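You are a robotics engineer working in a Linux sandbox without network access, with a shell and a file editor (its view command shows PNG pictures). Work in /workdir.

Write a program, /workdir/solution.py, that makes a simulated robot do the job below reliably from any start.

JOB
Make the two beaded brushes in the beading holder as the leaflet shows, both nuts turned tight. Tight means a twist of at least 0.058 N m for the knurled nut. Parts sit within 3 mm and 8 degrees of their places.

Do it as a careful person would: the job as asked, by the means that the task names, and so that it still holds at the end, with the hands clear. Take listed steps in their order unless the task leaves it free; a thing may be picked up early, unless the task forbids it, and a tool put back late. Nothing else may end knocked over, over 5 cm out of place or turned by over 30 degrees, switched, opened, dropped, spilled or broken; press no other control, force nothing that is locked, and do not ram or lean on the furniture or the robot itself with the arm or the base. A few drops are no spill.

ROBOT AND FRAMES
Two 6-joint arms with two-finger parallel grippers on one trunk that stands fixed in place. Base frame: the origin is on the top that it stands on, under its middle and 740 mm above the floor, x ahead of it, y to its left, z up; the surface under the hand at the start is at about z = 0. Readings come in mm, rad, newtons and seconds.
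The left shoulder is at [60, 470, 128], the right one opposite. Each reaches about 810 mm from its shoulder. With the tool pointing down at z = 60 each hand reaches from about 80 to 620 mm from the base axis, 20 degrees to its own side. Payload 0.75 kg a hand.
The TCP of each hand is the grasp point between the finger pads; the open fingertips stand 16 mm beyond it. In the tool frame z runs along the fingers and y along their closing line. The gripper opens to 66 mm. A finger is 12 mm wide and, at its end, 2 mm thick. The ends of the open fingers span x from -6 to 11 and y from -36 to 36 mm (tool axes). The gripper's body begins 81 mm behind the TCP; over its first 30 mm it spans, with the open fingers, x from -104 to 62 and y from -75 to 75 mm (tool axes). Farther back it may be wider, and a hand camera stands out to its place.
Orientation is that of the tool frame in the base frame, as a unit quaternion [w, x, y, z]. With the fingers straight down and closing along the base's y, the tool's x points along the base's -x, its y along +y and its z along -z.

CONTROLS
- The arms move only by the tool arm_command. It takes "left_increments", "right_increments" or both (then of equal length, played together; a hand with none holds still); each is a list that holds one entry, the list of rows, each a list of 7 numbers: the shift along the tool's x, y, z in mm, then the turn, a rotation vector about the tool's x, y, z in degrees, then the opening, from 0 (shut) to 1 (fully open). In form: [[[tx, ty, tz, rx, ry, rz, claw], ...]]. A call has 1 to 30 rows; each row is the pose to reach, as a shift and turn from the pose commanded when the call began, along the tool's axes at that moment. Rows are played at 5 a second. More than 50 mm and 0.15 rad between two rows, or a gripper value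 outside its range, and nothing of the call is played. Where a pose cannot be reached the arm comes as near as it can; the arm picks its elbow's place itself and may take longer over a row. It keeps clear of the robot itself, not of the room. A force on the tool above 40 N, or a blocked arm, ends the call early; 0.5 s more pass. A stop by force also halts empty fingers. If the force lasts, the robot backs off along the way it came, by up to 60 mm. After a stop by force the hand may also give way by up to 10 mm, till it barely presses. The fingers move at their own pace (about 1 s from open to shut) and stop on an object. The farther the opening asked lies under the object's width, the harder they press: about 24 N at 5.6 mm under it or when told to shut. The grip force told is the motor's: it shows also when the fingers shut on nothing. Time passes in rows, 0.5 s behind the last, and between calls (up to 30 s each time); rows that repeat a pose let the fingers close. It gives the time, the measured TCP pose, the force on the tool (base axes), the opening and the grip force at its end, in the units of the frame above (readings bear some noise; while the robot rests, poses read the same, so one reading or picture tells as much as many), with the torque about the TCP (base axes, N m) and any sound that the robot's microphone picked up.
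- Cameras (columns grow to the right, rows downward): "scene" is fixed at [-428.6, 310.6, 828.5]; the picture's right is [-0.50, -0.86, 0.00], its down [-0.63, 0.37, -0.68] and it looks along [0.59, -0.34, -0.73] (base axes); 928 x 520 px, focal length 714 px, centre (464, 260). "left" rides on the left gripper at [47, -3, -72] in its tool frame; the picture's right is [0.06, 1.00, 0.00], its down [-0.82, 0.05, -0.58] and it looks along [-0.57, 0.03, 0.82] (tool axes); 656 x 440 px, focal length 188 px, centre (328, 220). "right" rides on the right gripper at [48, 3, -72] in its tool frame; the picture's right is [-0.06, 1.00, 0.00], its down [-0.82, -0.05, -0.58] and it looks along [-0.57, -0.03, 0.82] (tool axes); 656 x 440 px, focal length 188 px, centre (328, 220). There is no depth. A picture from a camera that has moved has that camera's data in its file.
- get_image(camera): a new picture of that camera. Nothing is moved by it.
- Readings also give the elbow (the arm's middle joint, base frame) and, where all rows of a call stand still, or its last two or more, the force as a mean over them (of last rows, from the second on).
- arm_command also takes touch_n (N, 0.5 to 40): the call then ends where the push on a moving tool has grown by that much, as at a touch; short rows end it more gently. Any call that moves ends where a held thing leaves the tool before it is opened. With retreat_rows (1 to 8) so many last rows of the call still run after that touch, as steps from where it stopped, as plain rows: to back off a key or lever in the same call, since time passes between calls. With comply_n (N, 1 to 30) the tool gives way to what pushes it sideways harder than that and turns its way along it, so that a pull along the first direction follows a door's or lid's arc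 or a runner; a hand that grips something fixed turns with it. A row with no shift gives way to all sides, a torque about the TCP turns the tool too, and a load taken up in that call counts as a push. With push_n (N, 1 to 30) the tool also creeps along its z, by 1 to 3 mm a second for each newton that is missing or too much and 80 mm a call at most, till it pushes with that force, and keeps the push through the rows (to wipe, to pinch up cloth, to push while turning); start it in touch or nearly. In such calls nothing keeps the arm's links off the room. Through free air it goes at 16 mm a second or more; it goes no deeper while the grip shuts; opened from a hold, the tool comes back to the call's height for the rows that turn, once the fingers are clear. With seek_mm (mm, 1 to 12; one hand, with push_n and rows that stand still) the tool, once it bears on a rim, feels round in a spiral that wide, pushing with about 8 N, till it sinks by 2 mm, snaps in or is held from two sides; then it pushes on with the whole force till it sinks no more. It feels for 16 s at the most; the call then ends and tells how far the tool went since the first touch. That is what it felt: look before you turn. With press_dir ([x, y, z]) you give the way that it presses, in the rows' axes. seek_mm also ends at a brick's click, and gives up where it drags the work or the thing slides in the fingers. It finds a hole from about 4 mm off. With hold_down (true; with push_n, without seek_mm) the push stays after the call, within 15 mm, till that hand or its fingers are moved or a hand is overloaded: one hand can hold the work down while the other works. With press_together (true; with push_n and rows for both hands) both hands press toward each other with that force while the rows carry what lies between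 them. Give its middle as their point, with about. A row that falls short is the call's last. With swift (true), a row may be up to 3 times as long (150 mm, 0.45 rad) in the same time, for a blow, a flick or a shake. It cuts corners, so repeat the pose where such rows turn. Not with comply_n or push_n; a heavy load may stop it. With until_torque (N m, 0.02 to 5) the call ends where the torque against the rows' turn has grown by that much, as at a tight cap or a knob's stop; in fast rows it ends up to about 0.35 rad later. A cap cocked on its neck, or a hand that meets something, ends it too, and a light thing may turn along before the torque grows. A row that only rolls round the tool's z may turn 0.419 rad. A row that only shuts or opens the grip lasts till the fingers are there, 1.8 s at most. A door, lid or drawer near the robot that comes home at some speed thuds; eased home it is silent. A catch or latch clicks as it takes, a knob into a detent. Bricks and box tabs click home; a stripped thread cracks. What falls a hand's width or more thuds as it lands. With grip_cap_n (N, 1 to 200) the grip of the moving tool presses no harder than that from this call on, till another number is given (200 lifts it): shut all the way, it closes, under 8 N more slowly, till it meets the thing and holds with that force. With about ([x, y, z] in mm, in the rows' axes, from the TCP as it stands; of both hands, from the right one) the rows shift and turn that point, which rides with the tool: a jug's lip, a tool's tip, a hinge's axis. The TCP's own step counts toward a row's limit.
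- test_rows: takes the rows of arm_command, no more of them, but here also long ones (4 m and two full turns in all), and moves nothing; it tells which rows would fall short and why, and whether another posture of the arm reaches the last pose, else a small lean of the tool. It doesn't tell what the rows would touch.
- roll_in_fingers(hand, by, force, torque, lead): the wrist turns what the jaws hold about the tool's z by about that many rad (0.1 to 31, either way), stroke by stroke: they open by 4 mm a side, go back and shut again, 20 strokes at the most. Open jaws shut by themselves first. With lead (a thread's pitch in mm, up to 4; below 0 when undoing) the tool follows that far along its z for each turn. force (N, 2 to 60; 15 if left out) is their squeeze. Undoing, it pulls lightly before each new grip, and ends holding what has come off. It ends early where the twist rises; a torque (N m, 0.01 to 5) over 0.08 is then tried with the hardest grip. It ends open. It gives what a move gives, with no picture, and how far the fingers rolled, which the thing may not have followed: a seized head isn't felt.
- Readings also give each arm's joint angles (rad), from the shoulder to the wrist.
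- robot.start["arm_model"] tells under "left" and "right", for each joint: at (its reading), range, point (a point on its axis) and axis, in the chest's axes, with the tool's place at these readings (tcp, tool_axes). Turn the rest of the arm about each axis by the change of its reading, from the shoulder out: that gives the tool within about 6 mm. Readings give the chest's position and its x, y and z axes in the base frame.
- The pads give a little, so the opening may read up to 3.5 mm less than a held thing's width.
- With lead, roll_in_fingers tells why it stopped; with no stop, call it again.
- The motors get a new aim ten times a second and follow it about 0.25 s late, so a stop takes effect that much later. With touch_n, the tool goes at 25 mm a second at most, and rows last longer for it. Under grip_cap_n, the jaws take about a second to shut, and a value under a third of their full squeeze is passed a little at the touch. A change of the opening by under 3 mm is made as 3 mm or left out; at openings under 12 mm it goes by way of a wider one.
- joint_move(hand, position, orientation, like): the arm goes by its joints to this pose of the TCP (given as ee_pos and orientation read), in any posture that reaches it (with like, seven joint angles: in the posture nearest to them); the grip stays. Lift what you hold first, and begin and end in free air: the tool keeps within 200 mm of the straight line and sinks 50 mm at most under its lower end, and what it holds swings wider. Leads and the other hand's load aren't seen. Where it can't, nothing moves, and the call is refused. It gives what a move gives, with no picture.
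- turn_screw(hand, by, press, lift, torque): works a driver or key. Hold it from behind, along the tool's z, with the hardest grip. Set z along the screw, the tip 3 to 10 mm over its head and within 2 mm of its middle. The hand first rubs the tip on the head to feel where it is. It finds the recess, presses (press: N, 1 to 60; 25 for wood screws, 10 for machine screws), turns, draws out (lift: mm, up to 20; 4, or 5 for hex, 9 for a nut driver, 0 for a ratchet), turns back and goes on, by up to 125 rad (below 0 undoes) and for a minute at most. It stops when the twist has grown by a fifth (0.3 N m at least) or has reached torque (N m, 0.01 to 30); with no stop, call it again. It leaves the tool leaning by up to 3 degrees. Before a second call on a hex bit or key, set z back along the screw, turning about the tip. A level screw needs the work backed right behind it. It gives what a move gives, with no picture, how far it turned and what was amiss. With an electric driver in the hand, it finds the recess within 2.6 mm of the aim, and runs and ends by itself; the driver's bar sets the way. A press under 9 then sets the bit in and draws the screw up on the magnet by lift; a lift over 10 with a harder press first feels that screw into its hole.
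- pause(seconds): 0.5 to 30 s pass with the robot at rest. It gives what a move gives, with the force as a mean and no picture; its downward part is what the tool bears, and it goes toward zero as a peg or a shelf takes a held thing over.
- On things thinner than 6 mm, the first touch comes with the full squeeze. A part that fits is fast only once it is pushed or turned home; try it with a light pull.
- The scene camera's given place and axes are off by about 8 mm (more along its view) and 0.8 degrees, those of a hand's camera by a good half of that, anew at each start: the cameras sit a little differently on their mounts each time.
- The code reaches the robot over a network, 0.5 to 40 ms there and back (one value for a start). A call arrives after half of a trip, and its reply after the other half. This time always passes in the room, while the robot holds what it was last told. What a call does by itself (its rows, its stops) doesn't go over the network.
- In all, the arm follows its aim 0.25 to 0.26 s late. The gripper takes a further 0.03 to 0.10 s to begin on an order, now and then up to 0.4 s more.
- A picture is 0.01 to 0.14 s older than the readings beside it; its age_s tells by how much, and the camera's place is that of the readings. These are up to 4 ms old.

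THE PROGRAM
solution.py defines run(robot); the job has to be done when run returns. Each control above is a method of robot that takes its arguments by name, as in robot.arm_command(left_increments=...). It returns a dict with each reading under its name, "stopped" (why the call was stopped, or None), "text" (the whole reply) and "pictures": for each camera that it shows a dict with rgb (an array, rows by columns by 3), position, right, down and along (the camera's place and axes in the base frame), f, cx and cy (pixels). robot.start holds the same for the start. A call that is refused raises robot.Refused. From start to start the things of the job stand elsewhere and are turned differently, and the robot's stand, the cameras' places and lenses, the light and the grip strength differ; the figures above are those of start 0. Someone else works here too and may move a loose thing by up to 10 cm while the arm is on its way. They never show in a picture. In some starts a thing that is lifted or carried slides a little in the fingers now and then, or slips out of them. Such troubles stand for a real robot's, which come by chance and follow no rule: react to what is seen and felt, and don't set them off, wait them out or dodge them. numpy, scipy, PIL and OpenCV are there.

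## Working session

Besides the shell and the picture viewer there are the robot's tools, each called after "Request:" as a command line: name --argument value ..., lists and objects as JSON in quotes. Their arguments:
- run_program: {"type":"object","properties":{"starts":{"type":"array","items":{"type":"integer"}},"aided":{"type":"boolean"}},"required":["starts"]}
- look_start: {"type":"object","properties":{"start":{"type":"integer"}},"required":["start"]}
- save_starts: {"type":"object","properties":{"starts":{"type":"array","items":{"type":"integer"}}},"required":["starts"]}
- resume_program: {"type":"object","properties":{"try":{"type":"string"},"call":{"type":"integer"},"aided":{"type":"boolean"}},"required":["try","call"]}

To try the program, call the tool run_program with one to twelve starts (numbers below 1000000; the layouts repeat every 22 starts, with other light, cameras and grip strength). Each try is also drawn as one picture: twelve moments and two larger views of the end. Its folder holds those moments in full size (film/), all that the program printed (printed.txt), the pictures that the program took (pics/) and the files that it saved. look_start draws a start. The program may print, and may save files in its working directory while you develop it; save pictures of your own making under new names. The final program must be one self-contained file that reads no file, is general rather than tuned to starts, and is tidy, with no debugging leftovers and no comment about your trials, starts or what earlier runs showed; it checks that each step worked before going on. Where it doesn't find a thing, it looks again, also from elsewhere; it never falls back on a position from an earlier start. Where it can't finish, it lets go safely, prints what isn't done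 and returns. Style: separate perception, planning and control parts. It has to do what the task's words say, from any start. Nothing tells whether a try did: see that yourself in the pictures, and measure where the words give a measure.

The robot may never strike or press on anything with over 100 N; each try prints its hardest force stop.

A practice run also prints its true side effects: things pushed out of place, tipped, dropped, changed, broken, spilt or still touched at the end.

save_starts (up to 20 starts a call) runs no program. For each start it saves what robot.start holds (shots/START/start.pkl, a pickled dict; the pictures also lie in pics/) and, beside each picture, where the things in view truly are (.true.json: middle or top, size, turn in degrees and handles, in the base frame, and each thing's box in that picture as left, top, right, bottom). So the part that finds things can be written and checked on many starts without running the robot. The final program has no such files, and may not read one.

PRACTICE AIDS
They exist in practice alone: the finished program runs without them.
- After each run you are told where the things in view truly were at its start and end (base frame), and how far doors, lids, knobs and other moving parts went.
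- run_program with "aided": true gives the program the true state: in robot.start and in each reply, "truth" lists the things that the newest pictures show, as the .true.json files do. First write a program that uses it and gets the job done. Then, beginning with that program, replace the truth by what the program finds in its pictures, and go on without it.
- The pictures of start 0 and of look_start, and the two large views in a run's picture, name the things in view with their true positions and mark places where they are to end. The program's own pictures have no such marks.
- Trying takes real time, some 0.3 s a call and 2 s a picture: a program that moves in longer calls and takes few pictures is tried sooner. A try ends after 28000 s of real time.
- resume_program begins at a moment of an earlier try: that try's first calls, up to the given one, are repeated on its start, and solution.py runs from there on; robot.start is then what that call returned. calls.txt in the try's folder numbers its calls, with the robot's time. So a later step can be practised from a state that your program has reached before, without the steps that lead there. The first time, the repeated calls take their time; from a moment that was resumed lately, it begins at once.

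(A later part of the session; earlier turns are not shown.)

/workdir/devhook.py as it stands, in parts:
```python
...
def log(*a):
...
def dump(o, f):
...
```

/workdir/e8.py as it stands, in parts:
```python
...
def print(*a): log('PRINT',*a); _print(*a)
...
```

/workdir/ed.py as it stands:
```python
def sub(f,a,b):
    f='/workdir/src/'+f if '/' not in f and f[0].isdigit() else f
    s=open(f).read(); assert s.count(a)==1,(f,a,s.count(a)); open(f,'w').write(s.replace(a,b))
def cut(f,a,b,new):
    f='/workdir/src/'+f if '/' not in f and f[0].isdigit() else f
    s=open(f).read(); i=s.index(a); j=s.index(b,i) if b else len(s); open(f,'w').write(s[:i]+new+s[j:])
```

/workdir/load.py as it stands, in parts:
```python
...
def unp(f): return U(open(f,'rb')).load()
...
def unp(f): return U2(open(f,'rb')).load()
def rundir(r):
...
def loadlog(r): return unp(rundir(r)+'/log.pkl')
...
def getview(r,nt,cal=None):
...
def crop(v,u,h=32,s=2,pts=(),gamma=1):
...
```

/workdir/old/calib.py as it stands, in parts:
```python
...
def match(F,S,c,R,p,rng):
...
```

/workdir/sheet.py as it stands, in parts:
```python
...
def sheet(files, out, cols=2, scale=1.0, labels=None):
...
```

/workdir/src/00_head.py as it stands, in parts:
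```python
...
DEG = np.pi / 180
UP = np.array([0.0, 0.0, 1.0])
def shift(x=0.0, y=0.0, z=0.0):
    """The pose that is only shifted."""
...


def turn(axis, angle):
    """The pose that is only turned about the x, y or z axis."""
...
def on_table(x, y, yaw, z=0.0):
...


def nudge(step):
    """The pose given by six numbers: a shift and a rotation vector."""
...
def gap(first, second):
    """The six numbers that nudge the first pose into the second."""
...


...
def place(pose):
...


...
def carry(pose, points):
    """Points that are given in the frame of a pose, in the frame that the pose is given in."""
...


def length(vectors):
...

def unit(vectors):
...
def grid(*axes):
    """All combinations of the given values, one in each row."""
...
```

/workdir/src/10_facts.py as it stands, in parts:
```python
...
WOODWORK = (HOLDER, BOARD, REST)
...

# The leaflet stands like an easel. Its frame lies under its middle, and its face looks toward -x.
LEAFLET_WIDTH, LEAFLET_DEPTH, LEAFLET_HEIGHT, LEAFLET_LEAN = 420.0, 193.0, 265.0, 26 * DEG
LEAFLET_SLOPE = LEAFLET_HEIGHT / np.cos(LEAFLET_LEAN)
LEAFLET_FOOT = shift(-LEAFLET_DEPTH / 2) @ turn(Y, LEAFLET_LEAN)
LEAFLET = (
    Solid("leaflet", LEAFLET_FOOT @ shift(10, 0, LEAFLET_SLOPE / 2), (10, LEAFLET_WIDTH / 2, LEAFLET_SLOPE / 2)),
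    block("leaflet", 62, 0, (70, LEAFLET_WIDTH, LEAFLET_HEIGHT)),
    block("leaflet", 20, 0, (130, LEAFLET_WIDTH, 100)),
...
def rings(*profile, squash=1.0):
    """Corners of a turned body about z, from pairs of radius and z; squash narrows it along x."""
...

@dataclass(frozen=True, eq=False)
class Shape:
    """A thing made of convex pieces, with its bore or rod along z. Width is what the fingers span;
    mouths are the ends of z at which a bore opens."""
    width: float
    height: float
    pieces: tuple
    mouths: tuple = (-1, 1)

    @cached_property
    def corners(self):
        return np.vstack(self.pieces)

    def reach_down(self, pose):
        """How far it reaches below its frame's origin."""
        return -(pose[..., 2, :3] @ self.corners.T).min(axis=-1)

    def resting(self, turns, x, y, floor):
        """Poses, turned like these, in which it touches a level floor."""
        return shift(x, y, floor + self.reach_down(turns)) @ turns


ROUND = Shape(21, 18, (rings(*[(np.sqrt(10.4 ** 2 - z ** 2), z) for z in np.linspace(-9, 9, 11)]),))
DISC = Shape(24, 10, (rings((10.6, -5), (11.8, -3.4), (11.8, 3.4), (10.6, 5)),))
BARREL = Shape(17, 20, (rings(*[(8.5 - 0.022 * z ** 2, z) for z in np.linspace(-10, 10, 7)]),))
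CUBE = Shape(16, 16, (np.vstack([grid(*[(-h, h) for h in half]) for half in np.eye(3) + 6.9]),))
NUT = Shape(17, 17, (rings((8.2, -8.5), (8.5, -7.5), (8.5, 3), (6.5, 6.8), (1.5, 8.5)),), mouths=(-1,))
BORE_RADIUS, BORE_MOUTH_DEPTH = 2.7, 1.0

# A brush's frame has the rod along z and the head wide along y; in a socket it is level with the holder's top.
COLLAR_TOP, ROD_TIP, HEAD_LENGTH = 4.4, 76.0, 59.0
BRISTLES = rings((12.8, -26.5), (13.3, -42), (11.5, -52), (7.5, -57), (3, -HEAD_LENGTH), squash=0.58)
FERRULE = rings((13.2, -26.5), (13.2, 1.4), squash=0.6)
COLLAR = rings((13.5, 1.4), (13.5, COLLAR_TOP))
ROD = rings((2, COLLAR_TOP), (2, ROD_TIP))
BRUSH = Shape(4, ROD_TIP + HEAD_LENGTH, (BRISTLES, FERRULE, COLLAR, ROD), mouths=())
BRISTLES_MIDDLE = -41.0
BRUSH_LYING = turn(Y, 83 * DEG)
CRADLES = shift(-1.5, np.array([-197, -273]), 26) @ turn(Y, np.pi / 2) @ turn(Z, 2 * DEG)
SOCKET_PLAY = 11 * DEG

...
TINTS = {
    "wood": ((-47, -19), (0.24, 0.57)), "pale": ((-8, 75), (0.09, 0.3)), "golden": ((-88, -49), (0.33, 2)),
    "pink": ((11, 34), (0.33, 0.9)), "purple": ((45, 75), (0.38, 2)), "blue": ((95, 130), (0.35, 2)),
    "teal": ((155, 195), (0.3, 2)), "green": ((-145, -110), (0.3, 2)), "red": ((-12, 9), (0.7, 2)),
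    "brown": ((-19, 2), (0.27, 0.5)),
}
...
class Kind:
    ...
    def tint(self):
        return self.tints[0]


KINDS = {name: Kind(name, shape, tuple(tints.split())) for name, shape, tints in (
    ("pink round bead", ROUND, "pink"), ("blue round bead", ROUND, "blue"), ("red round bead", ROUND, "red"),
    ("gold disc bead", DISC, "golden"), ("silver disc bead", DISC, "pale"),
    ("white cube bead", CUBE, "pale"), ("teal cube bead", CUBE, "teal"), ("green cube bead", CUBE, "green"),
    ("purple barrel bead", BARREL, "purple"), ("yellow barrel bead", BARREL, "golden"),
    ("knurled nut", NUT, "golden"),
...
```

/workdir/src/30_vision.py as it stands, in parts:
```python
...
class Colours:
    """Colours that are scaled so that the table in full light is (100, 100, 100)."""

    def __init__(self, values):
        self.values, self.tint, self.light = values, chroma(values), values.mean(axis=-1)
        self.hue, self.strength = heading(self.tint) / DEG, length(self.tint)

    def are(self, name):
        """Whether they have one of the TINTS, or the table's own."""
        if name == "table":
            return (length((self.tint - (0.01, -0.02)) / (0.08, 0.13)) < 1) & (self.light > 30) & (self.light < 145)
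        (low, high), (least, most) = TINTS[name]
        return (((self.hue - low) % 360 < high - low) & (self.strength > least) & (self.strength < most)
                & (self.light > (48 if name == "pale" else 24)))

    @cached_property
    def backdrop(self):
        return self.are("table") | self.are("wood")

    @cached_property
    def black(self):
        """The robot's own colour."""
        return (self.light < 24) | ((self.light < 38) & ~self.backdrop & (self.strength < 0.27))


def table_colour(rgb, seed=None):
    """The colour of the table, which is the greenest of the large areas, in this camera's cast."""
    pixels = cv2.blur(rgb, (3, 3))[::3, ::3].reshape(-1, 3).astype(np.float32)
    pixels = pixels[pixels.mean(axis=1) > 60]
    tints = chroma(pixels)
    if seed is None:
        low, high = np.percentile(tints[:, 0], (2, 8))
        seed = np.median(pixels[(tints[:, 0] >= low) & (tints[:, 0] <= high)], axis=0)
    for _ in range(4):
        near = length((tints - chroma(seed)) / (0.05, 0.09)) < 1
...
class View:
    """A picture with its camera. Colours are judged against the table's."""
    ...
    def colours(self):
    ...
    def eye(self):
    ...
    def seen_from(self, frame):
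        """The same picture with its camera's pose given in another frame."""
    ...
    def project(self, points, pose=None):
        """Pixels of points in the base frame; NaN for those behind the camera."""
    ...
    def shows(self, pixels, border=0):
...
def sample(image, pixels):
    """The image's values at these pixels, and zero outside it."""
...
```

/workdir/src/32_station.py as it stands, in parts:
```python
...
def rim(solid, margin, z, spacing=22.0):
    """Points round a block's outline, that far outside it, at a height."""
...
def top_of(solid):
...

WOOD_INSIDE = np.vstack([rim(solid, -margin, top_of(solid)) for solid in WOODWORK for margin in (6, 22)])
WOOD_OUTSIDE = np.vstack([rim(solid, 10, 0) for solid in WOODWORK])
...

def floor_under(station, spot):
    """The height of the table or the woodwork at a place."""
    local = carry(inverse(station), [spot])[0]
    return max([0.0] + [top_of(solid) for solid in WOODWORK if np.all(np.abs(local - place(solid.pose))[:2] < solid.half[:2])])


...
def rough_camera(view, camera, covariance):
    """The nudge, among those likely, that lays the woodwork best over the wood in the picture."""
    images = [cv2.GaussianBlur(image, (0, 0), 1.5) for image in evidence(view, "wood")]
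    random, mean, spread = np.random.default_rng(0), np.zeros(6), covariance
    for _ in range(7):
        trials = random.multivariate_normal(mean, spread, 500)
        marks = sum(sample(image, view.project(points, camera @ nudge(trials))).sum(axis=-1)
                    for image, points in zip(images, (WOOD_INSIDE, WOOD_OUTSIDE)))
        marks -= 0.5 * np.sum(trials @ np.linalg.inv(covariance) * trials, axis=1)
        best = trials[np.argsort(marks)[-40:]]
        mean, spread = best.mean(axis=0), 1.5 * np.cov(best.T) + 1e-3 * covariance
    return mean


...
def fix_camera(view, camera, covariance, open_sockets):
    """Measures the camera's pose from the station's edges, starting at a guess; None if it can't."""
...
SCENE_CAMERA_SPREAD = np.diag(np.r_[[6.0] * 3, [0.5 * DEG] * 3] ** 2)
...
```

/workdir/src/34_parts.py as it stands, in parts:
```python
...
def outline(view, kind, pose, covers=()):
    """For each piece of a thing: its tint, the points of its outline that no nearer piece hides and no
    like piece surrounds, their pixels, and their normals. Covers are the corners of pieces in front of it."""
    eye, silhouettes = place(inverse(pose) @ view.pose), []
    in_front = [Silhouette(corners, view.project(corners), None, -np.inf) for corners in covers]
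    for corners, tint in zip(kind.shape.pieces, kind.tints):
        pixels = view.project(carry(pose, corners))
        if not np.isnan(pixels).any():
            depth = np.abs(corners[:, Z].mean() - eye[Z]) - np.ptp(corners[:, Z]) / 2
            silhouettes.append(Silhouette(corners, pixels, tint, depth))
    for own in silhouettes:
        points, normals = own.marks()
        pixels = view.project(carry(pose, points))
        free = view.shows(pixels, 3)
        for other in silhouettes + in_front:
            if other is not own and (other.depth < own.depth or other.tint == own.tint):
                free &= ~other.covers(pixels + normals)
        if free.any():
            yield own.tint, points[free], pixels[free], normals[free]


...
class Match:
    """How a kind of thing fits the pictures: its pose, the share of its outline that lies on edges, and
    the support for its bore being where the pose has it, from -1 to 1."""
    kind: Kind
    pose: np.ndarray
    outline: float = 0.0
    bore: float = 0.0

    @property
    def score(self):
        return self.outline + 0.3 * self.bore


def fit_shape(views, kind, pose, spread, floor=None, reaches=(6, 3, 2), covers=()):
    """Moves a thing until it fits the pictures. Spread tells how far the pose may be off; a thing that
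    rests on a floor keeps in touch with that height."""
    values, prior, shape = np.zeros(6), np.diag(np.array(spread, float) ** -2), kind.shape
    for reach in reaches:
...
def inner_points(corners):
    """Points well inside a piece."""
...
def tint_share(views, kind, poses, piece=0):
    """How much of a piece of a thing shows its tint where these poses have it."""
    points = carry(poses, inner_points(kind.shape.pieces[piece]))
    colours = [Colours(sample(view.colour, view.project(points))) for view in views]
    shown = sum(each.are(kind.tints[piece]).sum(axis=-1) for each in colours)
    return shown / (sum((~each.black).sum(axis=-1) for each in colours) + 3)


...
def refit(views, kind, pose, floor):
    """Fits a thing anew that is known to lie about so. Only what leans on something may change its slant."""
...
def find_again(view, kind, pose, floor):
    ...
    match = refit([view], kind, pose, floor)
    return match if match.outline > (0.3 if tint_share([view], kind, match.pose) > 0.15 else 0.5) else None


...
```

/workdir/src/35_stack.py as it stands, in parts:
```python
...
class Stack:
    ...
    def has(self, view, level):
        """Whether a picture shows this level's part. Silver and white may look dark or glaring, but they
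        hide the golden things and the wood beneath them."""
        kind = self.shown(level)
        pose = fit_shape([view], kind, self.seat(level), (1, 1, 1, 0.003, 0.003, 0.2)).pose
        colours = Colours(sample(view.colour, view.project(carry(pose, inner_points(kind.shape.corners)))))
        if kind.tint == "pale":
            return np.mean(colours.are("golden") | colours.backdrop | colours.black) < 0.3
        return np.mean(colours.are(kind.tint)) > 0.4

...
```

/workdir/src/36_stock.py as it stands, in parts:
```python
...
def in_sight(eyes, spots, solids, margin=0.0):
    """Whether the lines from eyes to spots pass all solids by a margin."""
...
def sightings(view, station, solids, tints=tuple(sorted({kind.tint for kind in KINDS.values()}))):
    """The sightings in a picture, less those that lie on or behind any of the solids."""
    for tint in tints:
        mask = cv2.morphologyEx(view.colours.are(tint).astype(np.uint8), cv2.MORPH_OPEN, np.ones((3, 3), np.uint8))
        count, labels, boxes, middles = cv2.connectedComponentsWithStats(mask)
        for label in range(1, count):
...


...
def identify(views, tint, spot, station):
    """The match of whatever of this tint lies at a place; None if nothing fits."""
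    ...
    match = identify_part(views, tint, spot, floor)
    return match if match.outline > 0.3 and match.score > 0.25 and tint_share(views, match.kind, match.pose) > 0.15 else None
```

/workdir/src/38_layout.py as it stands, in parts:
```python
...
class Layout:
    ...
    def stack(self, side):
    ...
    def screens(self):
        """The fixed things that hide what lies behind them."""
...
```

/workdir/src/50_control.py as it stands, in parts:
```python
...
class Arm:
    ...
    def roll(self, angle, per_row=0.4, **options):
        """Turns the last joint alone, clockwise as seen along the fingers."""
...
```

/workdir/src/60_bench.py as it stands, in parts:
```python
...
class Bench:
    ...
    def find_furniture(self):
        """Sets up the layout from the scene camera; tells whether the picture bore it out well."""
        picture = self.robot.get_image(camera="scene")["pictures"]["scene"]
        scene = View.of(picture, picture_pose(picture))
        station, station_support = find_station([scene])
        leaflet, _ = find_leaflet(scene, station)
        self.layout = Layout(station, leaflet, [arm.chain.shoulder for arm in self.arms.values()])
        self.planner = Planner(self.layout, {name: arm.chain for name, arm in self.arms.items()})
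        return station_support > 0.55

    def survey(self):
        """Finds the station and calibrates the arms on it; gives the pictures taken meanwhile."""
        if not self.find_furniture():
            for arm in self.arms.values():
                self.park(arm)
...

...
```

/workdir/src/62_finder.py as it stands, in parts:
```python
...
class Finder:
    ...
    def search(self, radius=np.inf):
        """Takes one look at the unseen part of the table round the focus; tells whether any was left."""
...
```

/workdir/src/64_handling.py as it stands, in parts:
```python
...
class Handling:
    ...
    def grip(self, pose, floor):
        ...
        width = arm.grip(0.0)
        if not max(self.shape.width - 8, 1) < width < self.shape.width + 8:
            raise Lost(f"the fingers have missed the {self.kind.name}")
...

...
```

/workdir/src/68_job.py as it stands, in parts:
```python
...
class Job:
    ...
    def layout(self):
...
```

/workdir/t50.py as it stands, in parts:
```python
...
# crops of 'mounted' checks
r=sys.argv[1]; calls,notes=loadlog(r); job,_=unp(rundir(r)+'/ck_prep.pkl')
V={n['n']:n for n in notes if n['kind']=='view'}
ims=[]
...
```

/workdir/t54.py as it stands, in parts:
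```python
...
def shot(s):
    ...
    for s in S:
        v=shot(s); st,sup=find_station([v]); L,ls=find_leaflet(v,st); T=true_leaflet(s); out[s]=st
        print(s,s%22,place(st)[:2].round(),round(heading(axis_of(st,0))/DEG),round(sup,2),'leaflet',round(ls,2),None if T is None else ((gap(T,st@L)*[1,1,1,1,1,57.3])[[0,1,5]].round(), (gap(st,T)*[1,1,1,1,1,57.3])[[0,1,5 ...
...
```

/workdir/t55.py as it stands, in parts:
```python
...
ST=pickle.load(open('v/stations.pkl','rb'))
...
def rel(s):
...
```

View /workdir/v/a.png

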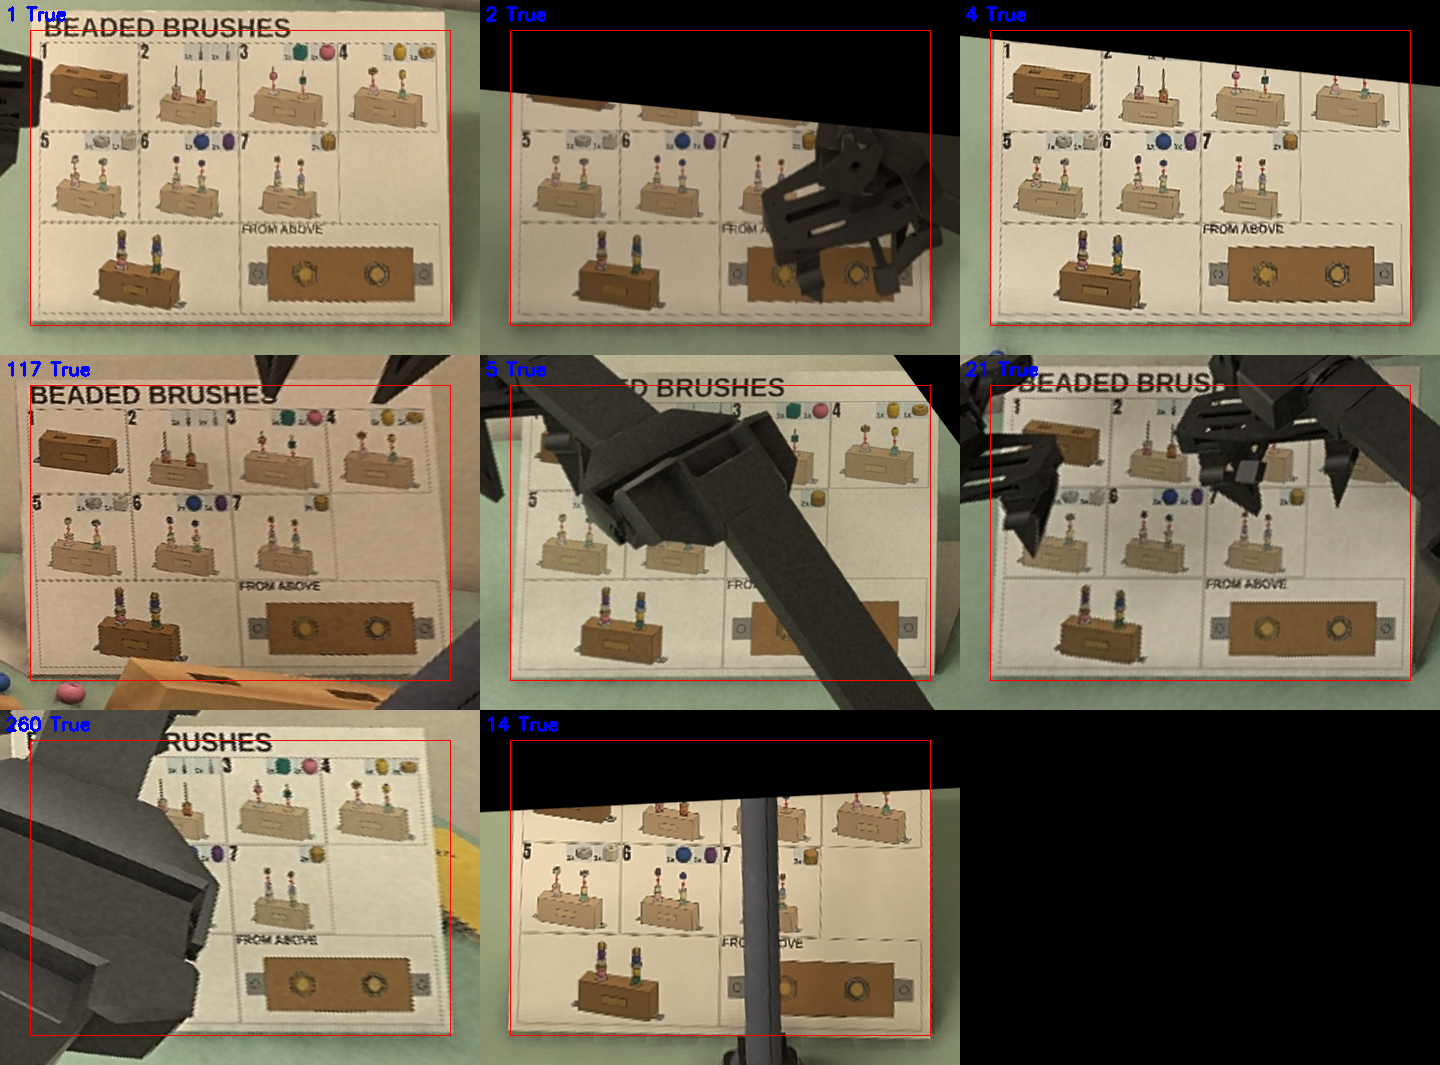

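```bash
cd /workdir && python - <<'E'
from ed import *
cut('32_station.py','WOOD_INSIDE =','def floor_under','''@dataclass
class Patch:
    """Points of a large thing or beside it, and how far each tint that shows there speaks for the thing."""
    points: np.ndarray
    weights: dict

    def evidence(self, view):
        return sum(weight * view.colours.are(tint).astype(np.float32) for tint, weight in self.weights.items())


def leaflet_patches():
    """The drawings of the holder on the leaflet, the paper round them, and the table at its foot."""
    drawings = np.array([(0, *drawing) for drawing in LEAFLET_DRAWINGS]).reshape(-1, 5)
    middles, halves = drawings[:, :3], np.c_[np.ones(len(drawings)), drawings[:, 3:] / 2]
    inside = middles[:, None] + halves[:, None] * grid(0, (-0.7, 0, 0.7), (-0.5, 0.5))
    paper = grid(0, np.arange(-200, 201, 25), np.arange(6, 280, 26))
    paper = paper[np.any(np.abs(paper[:, None] - middles) > halves + 5, axis=-1).all(axis=1)]
    foot = np.vstack([
        grid(-LEAFLET_DEPTH / 2 - np.array([6, 25]), np.linspace(-1, 1, 11) * LEAFLET_WIDTH / 2, 0),
        grid(-LEAFLET_DEPTH / 2 + np.array([0, 20, 40]), np.array([-1, 1]) * (LEAFLET_WIDTH / 2 + 6), 0)])
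    return [Patch(carry(LEAFLET_FOOT, inside.reshape(-1, 3)), dict(wood=1, pale=-1, table=-1)),
            Patch(carry(LEAFLET_FOOT, paper), dict(pale=1, wood=-1, table=-1)), Patch(foot, dict(table=1, pale=-0.5))]


LEAFLET_PATCHES = leaflet_patches()
STATION_PATCHES = [
    Patch(np.vstack([rim(solid, -margin, top_of(solid)) for solid in WOODWORK for margin in (6, 22)]), dict(wood=1, table=-1)),
    Patch(np.vstack([rim(solid, 10, 0) for solid in WOODWORK]), dict(table=1, wood=-0.5))]


def find_on_table(view, patches, around, reach, swing, cell):
    """The pose of a large thing on the table, and the picture's support for it, from -1 to 1. The search
    spans +-reach and +-swing about a pose, in steps of a cell at first."""
    images, yaw_step = [patch.evidence(view) for patch in patches], cell / 150

    def support(image, points):
        return sample(image, view.project(carry(around, points)))

    def marks(trials):
        poses = on_table(*trials.T)
        return np.mean([support(image, carry(poses, patch.points)).mean(axis=-1) for patch, image in zip(patches, images)], axis=0)

    cells = np.arange(-45, 46) * cell
    plane = grid(cells, cells, 0).reshape(len(cells), len(cells), 3)
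    layers = [(support(image, plane + z * UP) / len(patch.points), patch.points[patch.points[:, Z] == z])
              for patch, image in zip(patches, images) for z in np.unique(patch.points[:, Z])]
    rough = []
    for yaw in np.arange(-swing, swing + 1e-6, yaw_step):
        total = sum(np.roll(layer, (-round(x / cell), -round(y / cell)), axis=(0, 1))
                    for layer, points in layers for x, y, _ in carry(turn(Z, yaw), points))
        total[length(plane) > reach] = -np.inf
        rough.append((total.max(), *plane.reshape(-1, 3)[np.argmax(total), :2], yaw))
    fine = []
    for _, *best in sorted(rough)[-4:]:
        for size in (0.6, 0.3, 0.15, 0.07):
            trials = best + grid(*[np.arange(-2, 3)] * 3) * (cell, cell, yaw_step) * size
            scores = marks(trials)
            best = trials[scores > scores.max() - 5e-4].mean(axis=0)
        fine.append((scores.max(), *best))
    score, *best = max(fine)
    return around @ on_table(*best), score


def find_station(scene):
    return find_on_table(scene, STATION_PATCHES, np.eye(4), 450, np.pi, 20.0)


def find_leaflet(scene, station):
    """The leaflet's pose in the station's frame; it stands behind the station and faces it."""
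    scene = scene.seen_from(station)
    fix = fix_camera(scene, scene.pose, SCENE_CAMERA_SPREAD, True)
    return find_on_table(replace(scene, pose=fix.pose) if fix else scene, LEAFLET_PATCHES, shift(270), 230, 40 * DEG, 10.0)


''')
sub('32_station.py','''cv2.GaussianBlur(image, (0, 0), 1.5) for image in evidence(view, "wood")]''','''cv2.GaussianBlur(patch.evidence(view), (0, 0), 1.5) for patch in STATION_PATCHES]''')
sub('32_station.py','''sample(image, view.project(points, camera @ nudge(trials))).sum(axis=-1)
                    for image, points in zip(images, (WOOD_INSIDE, WOOD_OUTSIDE)))''','''sample(image, view.project(patch.points, camera @ nudge(trials))).sum(axis=-1)
                    for patch, image in zip(STATION_PATCHES, images))''')
sub('32_station.py','''np.array([(0, *drawing) for drawing in LEAFLET_DRAWINGS]).reshape(-1, 5)''','''np.array([(0, *drawing) for drawing in LEAFLET_DRAWINGS])''')
sub('10_facts.py','''# The leaflet stands like an easel. Its frame lies under its middle, and its face looks toward -x.
''','''# The leaflet stands like an easel. Its frame lies under its middle, and its face looks toward -x.
# Its drawings of the holder are given by y and the way up the face, then by their width and height.
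LEAFLET_DRAWINGS = (
    [(152, 237, 78, 38), (102, 39, 80, 40), (-100, 51, 146, 54)]
    + [(y, 213, 60, 26) for y in (52, -48, -149)] + [(y, 121, 60, 26) for y in (152, 52, -49)]
)
''')
sub('60_bench.py','find_station([scene])','find_station(scene)')
sub('t54.py'.join(['/workdir/','']),'find_station([v])','find_station(v)')
E
grep -n "WOOD_INSIDE\|evidence(" src/*.py; cat > t56.py <<'E'
from t55 import *
R=[]
for s in S:
    v=shot(s); st,sup=find_station(v); t=time.time(); L,ls=find_leaflet(v,st); T=rel(s)
    e=(gap(T,L)*[1,1,1,1,1,57.3])[[0,1,5]] if T is not None else np.zeros(3)
    R.append((s,s%22,sup,ls,*e,length(place(st)-place(ST[s])),time.time()-t))
R=np.array(R); print(R[np.argsort(-length(R[:,4:6]))[:8]]); print(R[np.argsort(R[:,3])[:8]]); print(R[np.argsort(R[:,2])[:3]]); print(R.mean(0),R.std(0),R.max(0))
E
python t56.py
```

```text
src/32_station.py:23:    def evidence(self, view):
src/32_station.py:50:    images, yaw_step = [patch.evidence(view) for patch in patches], cell / 150
src/32_station.py:144:    images = [cv2.GaussianBlur(patch.evidence(view), (0, 0), 1.5) for patch in STATION_PATCHES]
[[260.    18.     0.66   0.56  -1.02  12.16   0.7    5.39   0.32]
 [236.    16.     0.77   0.7    5.71   5.8    0.02   0.2    0.32]
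 [285.    21.     0.7    0.74   2.02  -7.76  -0.35   1.4    0.34]
 [  5.     5.     0.73   0.66   5.15  -5.99   1.45   2.43   0.32]
 [117.     7.     0.6    0.55  -0.13   7.82   2.07   4.62   0.33]
 [281.    17.     0.7    0.92   2.1   -7.25  -0.59   2.28   0.32]
 [  6.     6.     0.68   0.7    2.96  -6.91   0.32   0.     0.32]
 [111.     1.     0.66   0.9    3.46  -6.27   0.75   0.63   0.32]]
[[266.     2.     0.8    0.54   1.61  -4.76  -0.72   0.6    0.32]
 [117.     7.     0.6    0.55  -0.13   7.82   2.07   4.62   0.33]
 [260.    18.     0.66   0.56  -1.02  12.16   0.7    5.39   0.32]
 [ 14.    14.     0.82   0.59   0.     0.     0.     1.     0.33]
 [245.     3.     0.71   0.6    3.74  -1.74   0.18   0.2    0.32]
 [241.    21.     0.86   0.63   1.25  -3.83   0.51   1.4    0.33]
 [  7.     7.     0.89   0.64   1.63   1.85   0.62   1.4    0.33]
 [  2.     2.     0.82   0.64   2.6   -3.71  -1.1    0.7    0.31]]
[[117.     7.     0.6    0.55  -0.13   7.82   2.07   4.62   0.33]
 [264.     0.     0.62   0.78   1.92  -1.47  -0.29   0.86   0.32]
 [233.    13.     0.64   0.87   4.11   4.54   0.34   0.1    0.32]]
[176.34   9.4    0.81   0.78   2.25  -0.31  -0.11   0.88   0.32] [107.22   6.55   0.08   0.1    1.51   3.58   0.63   0.97   0.02] [285.    21.     0.91   0.94   6.03  12.16   2.07   5.39   0.43]
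```

```bash
cd /workdir && cat > t57.py <<'E'
from load import *
import re
rows=[]
for d in sorted(glob.glob('runs/02[3-7]_*')):
    try: calls,notes=loadlog(d)
    except Exception: continue
    ag=[n for n in notes if n['kind']=='again' and n['thing'].name=='gold disc bead' and n['match']]
    if not ag: continue
    p=ag[0]['match'].pose; ins=[n['n'] for n in notes if n['kind']=='inspect' and n['thing'].kind.name=='gold disc bead']
    for n in notes:
        if n['kind']=='view' and n['n']<=ag[0]['n']:
            eye=place(n['pose'])
            if length(eye-place(p))>260: continue
            v=getview(d,n); u=v.project([place(p)])[0]
            if not v.shows(u,20): continue
            P=v.project(carry(p,rings((7,5)))); c=Colours(sample(v.colour,P))
            if c.black.mean()>.2 or c.are('table').mean()>.4: continue
            rows.append((float(c.are('golden').mean()),float(c.are('pale').mean()),d[-8:],n['n'],crop(v,u,30,3),np.median(sample(v.rgb,P),0),np.median(c.hue),np.median(c.strength)))
rows.sort(key=lambda r:r[0]-r[1]); print(len(rows))
for r in rows[:18]: print(r[:4],r[5:])
sheet([r[4] for r in rows[:18]],'v/a.png',6)
E
python t57.py
```

```text
147
(0.0, 1.0, '_start21', 194) (array([254.89, 254.85, 254.79], dtype=float32), np.float32(58.423904), np.float32(0.19656768))
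(0.0, 1.0, 'start114', 73) (array([254.96, 255.  , 254.04], dtype=float32), np.float32(48.604515), np.float32(0.1801041))
(0.0, 0.75, '_start17', 147) (array([234.77, 243.07, 234.8 ], dtype=float32), np.float32(34.167152), np.float32(0.14986214))
(0.0, 0.35714285714285715, 'start117', 158) (array([254.93, 254.89, 205.97], dtype=float32), np.float32(-25.494282), np.float32(0.14418033))
(0.0, 0.25, '_start14', 68) (array([248.65, 249.78, 180.68], dtype=float32), np.float32(-42.77746), np.float32(0.12940563))
(0.0, 0.21428571428571427, 'start117', 52) (array([254.7, 254.6, 182.4], dtype=float32), np.float32(-62.308243), np.float32(0.16431332))
(0.14285714285714285, 0.2857142857142857, '_start14', 48) (array([254.54, 253.79, 177.13], dtype=float32), np.float32(-55.865356), np.float32(0.16213101))
(0.0, 0.0, '_start14', 96) (array([173.75, 132.04,  79.51], dtype=float32), np.float32(-37.279186), np.float32(0.432862))
(0.0, 0.0, 'start114', 102) (array([216.  , 179.95, 132.59], dtype=float32), np.float32(-27.993073), np.float32(0.31752986))
(0.17857142857142858, 0.14285714285714285, 'start115', 18) (array([255.  , 254.95, 196.72], dtype=float32), np.float32(-45.31999), np.float32(0.21181321))
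(0.21428571428571427, 0.14285714285714285, 'start115', 20) (array([255.  , 254.69, 179.37], dtype=float32), np.float32(-57.89286), np.float32(0.2719829))
(0.39285714285714285, 0.2857142857142857, '_start21', 266) (array([254.86, 254.62, 175.94], dtype=float32), np.float32(-57.203056), np.float32(0.2019631))
(0.21428571428571427, 0.0, 'start116', 124) (array([254.5 , 253.34, 180.77], dtype=float32), np.float32(-57.136696), np.float32(0.2251111))
(0.2857142857142857, 0.0, 'start116', 132) (array([235.15, 229.95, 163.12], dtype=float32), np.float32(-51.30217), np.float32(0.23569578))
(0.5, 0.0, '_start13', 10) (array([87.2 , 84.54, 41.79], dtype=float32), np.float32(-62.080563), np.float32(0.5280453))
(0.5, 0.0, 'start116', 24) (array([126.59, 113.15,  49.42], dtype=float32), np.float32(-59.91909), np.float32(0.6638923))
(0.5357142857142857, 0.0, '_start13', 18) (array([96.88, 85.95, 43.17], dtype=float32), np.float32(-60.972076), np.float32(0.5875407))
(0.5357142857142857, 0.0, '_start13', 20) (array([97.79, 86.32, 43.03], dtype=float32), np.float32(-60.00876), np.float32(0.54548955))
```

View /workdir/v/a.png

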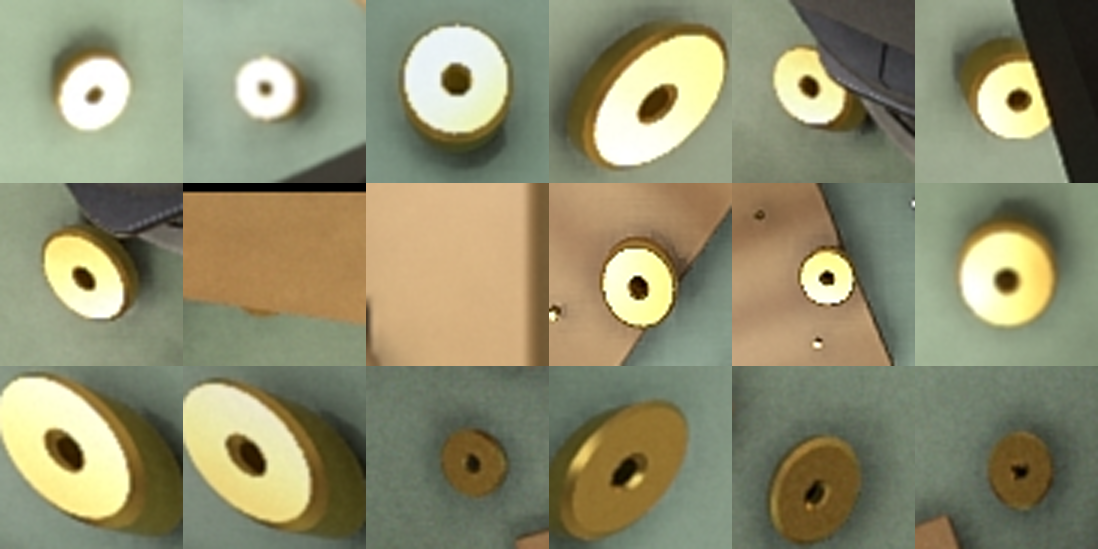

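```bash
cd /workdir && cat > t58.py <<'E'
from load import *
import os
def collect():
    rows=[]
    for d in sorted(glob.glob('runs/02[0-7]_*')):
        try: calls,notes=loadlog(d)
        except Exception: continue
        for name in ('gold disc bead','silver disc bead','white cube bead'):
            ag=[n for n in notes if n['kind']=='again' and n['thing'].name==name and n['match']]
            if not ag: continue
            p=ag[0]['match'].pose
            for n in notes:
                if n['kind']=='view' and n['n']<=ag[0]['n'] and length(place(n['pose'])-place(p))<330:
                    v=View(np.zeros((440,656,3),np.uint8),187.7,np.array([327.5,219.5]),n['pose'],n['table']); u=v.project([place(p)])[0]
                    if not v.shows(u,25): continue
                    v=getview(d,n); x,y=np.int32(u); h=60; x0,y0=max(x-h,0),max(y-h,0)
                    w=View(v.rgb[y0:y+h,x0:x+h].copy(),v.focal,v.centre-(x0,y0),v.pose,v.table)
                    rows.append((name,d,n['n'],w.rgb,w.centre,w.pose,w.table,p))
    pickle.dump(rows,open('v/discs.pkl','wb'))
if not os.path.exists('v/discs.pkl'): collect()
D=[(name,d,n,View(rgb,187.7,c,pose,t),p) for name,d,n,rgb,c,pose,t,p in pickle.load(open('v/discs.pkl','rb'))]
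if __name__=='__main__':
    out={}
    for name,d,n,v,p in D:
        g=(v.rgb[...,:2].min(-1)>205)&~v.colours.backdrop
        cnt,lab=cv2.connectedComponents(g.astype(np.uint8)); P=v.project(carry(p,rings((6,5))))
        ls=lab[np.int32(P[:,1]).clip(0,lab.shape[0]-1),np.int32(P[:,0]).clip(0,lab.shape[1]-1)]
        if (ls>0).mean()<.4: continue
        l=np.bincount(ls[ls>0]).argmax(); b=(lab==l).astype(np.uint8); ring=cv2.dilate(b,np.ones((7,7),np.uint8))>b
        out.setdefault(name,[]).append((round(float(v.colours.are('golden')[ring].mean()),2),d[-7:],n,int(b.sum())))
    for k,r in out.items(): r.sort(); print(k,len(r),r[:8] if 'gold' in k else r[-6:])
E
time python t58.py
```

```text
gold disc bead 58 [(0.0, 'tart115', 47, 77), (0.04, 'tart114', 149, 117), (0.06, 'tart114', 73, 285), (0.08, '_start4', 150, 65), (0.1, 'start21', 194, 395), (0.11, '_start4', 98, 131), (0.11, '_start4', 123, 535), (0.12, 'start11', 10, 256)]
silver disc bead 120 [(0.0, 'tart116', 22, 210), (0.0, 'tart116', 59, 160), (0.0, 'tart116', 68, 181), (0.0, 'tart116', 158, 274), (0.0, 'tart116', 165, 266), (0.0, 'tart116', 215, 410)]
white cube bead 152 [(0.0, 'tart115', 190, 331), (0.0, 'tart116', 190, 391), (0.0, 'tart117', 161, 503), (0.0, 'tart117', 167, 1132), (0.0, 'tart117', 169, 521), (0.06, 'start21', 249, 361)]
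real	0m32.183s
user	0m28.630s
sys	0m2.748s
```

```bash
cd /workdir && python - <<'E'
from ed import *
sub('30_vision.py','''    @property
    def eye(self):''','''    @cached_property
    def glare(self):
        return (self.rgb[..., :2].min(axis=-1) > 205) & ~self.colours.backdrop

    @cached_property
    def gilded(self):
        """Glare with gold at its rim: a lamp that is mirrored in gold may look white."""
        _, labels = cv2.connectedComponents(self.glare.astype(np.uint8))
        rims = np.where(self.glare, 0, ndimage.maximum_filter(labels, 7)).ravel()
        golden = np.bincount(rims, self.colours.are("golden").ravel(), labels.max() + 1)
        is_gold = golden > 0.04 * np.bincount(rims, minlength=len(golden))
        return ndimage.maximum_filter(self.glare & is_gold[labels], 3)

    def tinted(self, name):
        """Where the picture shows things of one of the TINTS."""
        return self.colours.are(name) | self.gilded if name == "golden" else self.colours.are(name) & ~self.gilded

    @property
    def eye(self):''')
sub('34_parts.py','''    colours = [Colours(sample(view.colour, view.project(points))) for view in views]
    shown = sum(each.are(kind.tints[piece]).sum(axis=-1) for each in colours)
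    return shown / (sum((~each.black).sum(axis=-1) for each in colours) + 3)''','''    shown = sum(sample(view.tinted(kind.tints[piece]), view.project(points)).sum(axis=-1) for view in views)
    return shown / (sum(sample(~view.colours.black, view.project(points)).sum(axis=-1) for view in views) + 3)''')
sub('34_parts.py','''        return self.outline + 0.3 * self.bore
''','''        return self.outline + 0.3 * self.bore

    @property
    def is_likely(self):
        """A clear bore makes up for an outline that is partly lost, as it is on a wall that mirrors the table."""
        return self.outline + 0.15 * max(self.bore, 0) > 0.3
''')
sub('34_parts.py','''    return match if match.outline > (0.3 if tint_share([view], kind, match.pose) > 0.15 else 0.5) else None''','''    return match if match.outline > 0.5 or (match.is_likely and tint_share([view], kind, match.pose) > 0.15) else None''')
sub('36_stock.py','match if match.outline > 0.3 and match.score','match if match.is_likely and match.score')
sub('36_stock.py','view.colours.are(tint).astype(np.uint8)','view.tinted(tint).astype(np.uint8)')
sub('35_stack.py','''        """Whether a picture shows this level's part. Silver and white may look dark or glaring, but they
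        hide the golden things and the wood beneath them."""''','''        """Whether a picture shows this level's part. Gold may glare. Silver and white may look dark or
        glaring, but they hide the golden things and the wood beneath them."""''')
sub('35_stack.py','''        colours = Colours(sample(view.colour, view.project(carry(pose, inner_points(kind.shape.corners)))))
''','''        pixels = view.project(carry(pose, inner_points(kind.shape.corners)))
        colours = Colours(sample(view.colour, pixels))
''')
sub('35_stack.py','''        return np.mean(colours.are(kind.tint)) > 0.4''','''        return np.mean(colours.are(kind.tint) | ((sample(view.glare, pixels) > 0.5) & (kind.tint == "golden"))) > 0.4''')
sub('60_bench.py','''        """Sets up the layout from the scene camera; tells whether the picture bore it out well."""''','''        """Sets up the layout from the scene camera; gives its support for the station and the leaflet."""''')
sub('60_bench.py','leaflet, _ = find','leaflet, leaflet_support = find')
sub('60_bench.py','return station_support > 0.55','return station_support, leaflet_support')
sub('60_bench.py','''        if not self.find_furniture():
            for arm''','''        if min(self.find_furniture()) < 0.6:
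            for arm''')
sub('60_bench.py','''            if not self.find_furniture():
                raise''','''            if self.find_furniture()[0] < 0.5:
                raise''')
E
cat > t59.py <<'E'
from t58 import *
import collections
res=collections.Counter(); ims=[]; STN={}
for name,d,n,v,p in D:
    if d not in STN:
        try: STN[d]=unp(d+'/ck_prep.pkl')[0].layout
        except Exception: STN[d]=None
    lay=STN[d]
    if lay is None or length(v.eye-place(p))>200 or not in_sight(v.eye,place(p),lay.screens(),8): continue
    if sample(v.colours.black,v.project(carry(p,rings((12,5))))).mean()>.1: continue
    got=[]
    for s in sightings(v,lay.station,lay.screens(),('golden','pale')):
        if length(s.spot-place(p))<16:
            mt=identify([v],s.tint,s.spot,lay.station); got.append(mt and mt.kind.name)
    got=tuple(sorted(set(map(str,got)))); res[name,got]+=1
    if got!=(name,): im=crop(v,v.project([place(p)])[0],35,2); cv2.putText(im,f'{d[-6:]} {n}',(2,12),0,.4,(255,255,255)); cv2.putText(im,' '.join(g[:5] for g in got),(2,135),0,.45,(0,0,255)); ims.append(im)
for k in sorted(res): print(k,res[k])
sheet(ims[:40],'v/a.png',10)
E
time python t59.py; python t50.py 027_start110 >/dev/null; python - <<'E'
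from load import *
r='027_start110'; calls,notes=loadlog(r); job,_=unp(rundir(r)+'/ck_prep.pkl')
print([job.layout.stack('right').has(getview(r,n),0) for n in notes if n['kind']=='view' and n['n'] in (74,103,106,128,130)])
r='027_start113'; calls,notes=loadlog(r); job,_=unp(rundir(r)+'/ck_prep.pkl')
print(identify([getview(r,n) for n in notes if n['kind']=='view' and n['n'] in (218,220,223)],'pale',np.array([38,331,9.]),job.layout.station).kind.name)
E
python t59.py >/dev/null
```

```text
('gold disc bead', ()) 1
('gold disc bead', ('gold disc bead',)) 113
('silver disc bead', ()) 7
('silver disc bead', ('None',)) 2
('silver disc bead', ('None', 'silver disc bead')) 1
('silver disc bead', ('silver disc bead',)) 144
('silver disc bead', ('white cube bead',)) 4
('white cube bead', ()) 1
('white cube bead', ('knurled nut',)) 1
('white cube bead', ('white cube bead',)) 131
[np.False_, np.False_, np.False_, np.True_, np.True_]
silver disc bead
real	0m34.049s
user	0m33.701s
sys	0m0.468s
```

View /workdir/v/a.png

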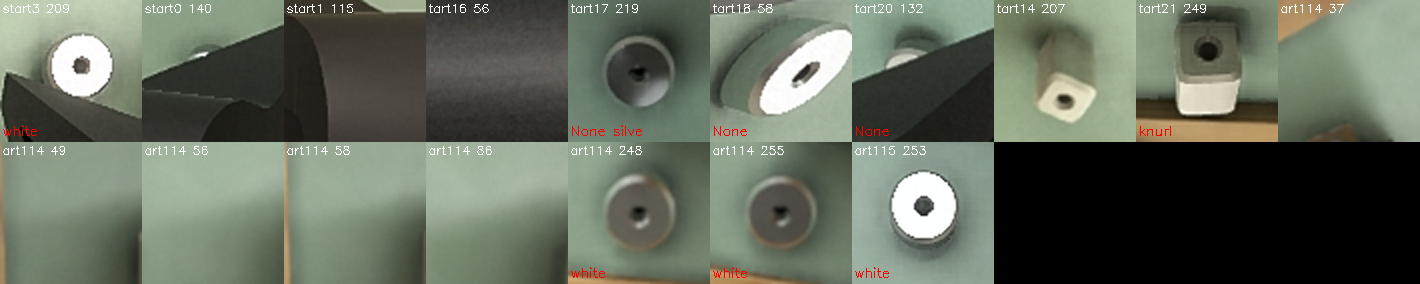

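```bash
cd /workdir && python - <<'E'
from ed import *
sub('10_facts.py','''        return self.tints[0]
''','''        return self.tints[0]

    def pieces_seen_from(self, eye):
        """A silver wall mirrors the table, so that only the end that faces an eye stands out."""
        if self.shape is DISC and self.tint == "pale" and abs(unit(eye)[Z]) > 0.5:
            return (DISC_END * (1, 1, np.sign(eye[Z])),)
        return self.shape.pieces
''')
sub('10_facts.py','''BARREL = Shape''','''DISC_END = rings((11.0, 4.6))
BARREL = Shape''')
sub('34_parts.py','zip(kind.shape.pieces, kind.tints):\n        pixels','zip(kind.pieces_seen_from(eye), kind.tints):\n        pixels')
E
cat > t60.py <<'E'
from t58 import *
K=KINDS['silver disc bead']; rows=[]
for name,d,n,v,p in D:
    if name!=K.name or length(v.eye-place(p))>200 or sample(v.colours.black,v.project(carry(p,rings((12,5))))).mean()>.1 or tint_share([v],K,p)<.3 or p[2,2]<.99: continue
    rows.append((v,p))
print(len(rows))
for end in (None,(10.6,5),(10.9,4.8),(11.1,4.5),(11.4,4.2),(11.8,3.6)):
    m.DISC_END=rings(*([(10.6,-5),(11.8,-3.4),(11.8,3.4),(10.6,5)] if end is None else [end]))
    R=[]
    for v,p in rows:
        mt=refit([v],K,shift(1,-1)@p,p[2,3]-5); e=place(mt.pose)-place(p); away=unit((place(p)-v.eye)*(1,1,0))
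        R.append((mt.outline,mt.bore,length(e[:2]),e@away))
    R=np.array(R); print(end,np.percentile(R[:,0],[0,5,25,50]),np.percentile(R[:,2],[50,90,100]),R[:,3].mean().round(2),R[:,1].mean().round(2))
E
python t60.py; python - <<'E'
import glob,re,collections
W=collections.defaultdict(list)
for f in sorted(glob.glob('/workdir/runs/02[0-7]_*/log.txt')):
    cur=None
    for l in open(f):
        m=re.search(r'\] == (\w+ \w+)',l)
        if m: cur=m[1]
        m=re.search(r'\] grip 0.0 ([\d.]+)',l)
        if m and cur: W[cur].append(float(m[1])); cur=None
for k,w in W.items(): w.sort(); print(k,len(w),w[:4],w[-4:])
E
```

```text
158
None [0.   0.35 0.42 0.47] [0.56 1.5  7.88] 0.23 0.85
(10.6, 5) [0.   0.33 0.49 0.55] [0.62 1.5  4.39] 0.08 0.77
(10.9, 4.8) [0.   0.35 0.43 0.48] [0.69 1.42 3.59] -0.13 0.7
(11.1, 4.5) [0.   0.35 0.41 0.48] [0.76 1.59 3.98] -0.38 0.64
(11.4, 4.2) [0.   0.39 0.51 0.58] [0.78 1.43 4.11] -0.47 0.6
(11.8, 3.6) [0.   0.5  0.61 0.71] [0.51 1.26 3.9 ] -0.07 0.92
pink blush 34 [2.2, 2.2, 2.2, 2.2] [2.9, 2.9, 2.9, 2.9]
brown contour 34 [0.7, 2.2, 2.2, 2.2] [2.7, 2.7, 2.8, 2.8]
pink round 35 [18.2, 18.2, 18.2, 18.3] [19.6, 19.6, 19.6, 19.6]
teal cube 40 [14.7, 14.7, 14.7, 14.7] [15.1, 15.1, 15.1, 15.2]
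gold disc 32 [21.3, 21.4, 21.4, 21.4] [22.9, 22.9, 23.0, 23.0]
yellow barrel 32 [15.0, 15.0, 15.0, 15.0] [16.1, 16.2, 16.2, 16.2]
white cube 38 [14.7, 14.7, 14.7, 14.7] [15.2, 15.2, 15.4, 19.1]
silver disc 34 [21.3, 21.3, 21.3, 21.4] [23.0, 23.0, 23.1, 23.5]
purple barrel 31 [14.8, 14.9, 15.0, 15.0] [15.8, 15.9, 16.0, 16.0]
blue round 33 [18.2, 18.2, 18.3, 18.4] [19.5, 19.5, 19.7, 19.9]
knurled nut 75 [15.5, 15.6, 15.6, 15.6] [17.0, 17.1, 17.2, 17.2]
cube turning 46 [15.7, 15.7, 15.8, 15.8] [17.0, 17.1, 17.1, 17.1]
```

```bash
cd /workdir && python - <<'E'
from ed import *
sub('10_facts.py','return (DISC_END * (1, 1, np.sign(eye[Z])),)','return (DISC.corners[DISC.corners[:, Z] * eye[Z] > 0],)')
sub('10_facts.py','''DISC_END = rings((11.0, 4.6))
''','')
sub('10_facts.py','so that only the end that faces an eye stands out','so that only the end that faces the eye stands out')
sub('64_handling.py','max(self.shape.width - 8, 1) < width < self.shape.width + 8','max(self.shape.width - 5, 1) < width < self.shape.width + 2')
sub('/workdir/t60.py','for end in (None,(10.6,5),(10.9,4.8),(11.1,4.5),(11.4,4.2),(11.8,3.6)):','for end in (None,):')
E
python t60.py; python t59.py
```

```text
158
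None [0.   0.5  0.66 0.73] [0.55 1.35 3.84] 0.01 0.93
('gold disc bead', ()) 1
('gold disc bead', ('gold disc bead',)) 113
('silver disc bead', ()) 7
('silver disc bead', ('None',)) 2
('silver disc bead', ('silver disc bead',)) 149
('white cube bead', ()) 1
('white cube bead', ('knurled nut',)) 1
('white cube bead', ('white cube bead',)) 131
```

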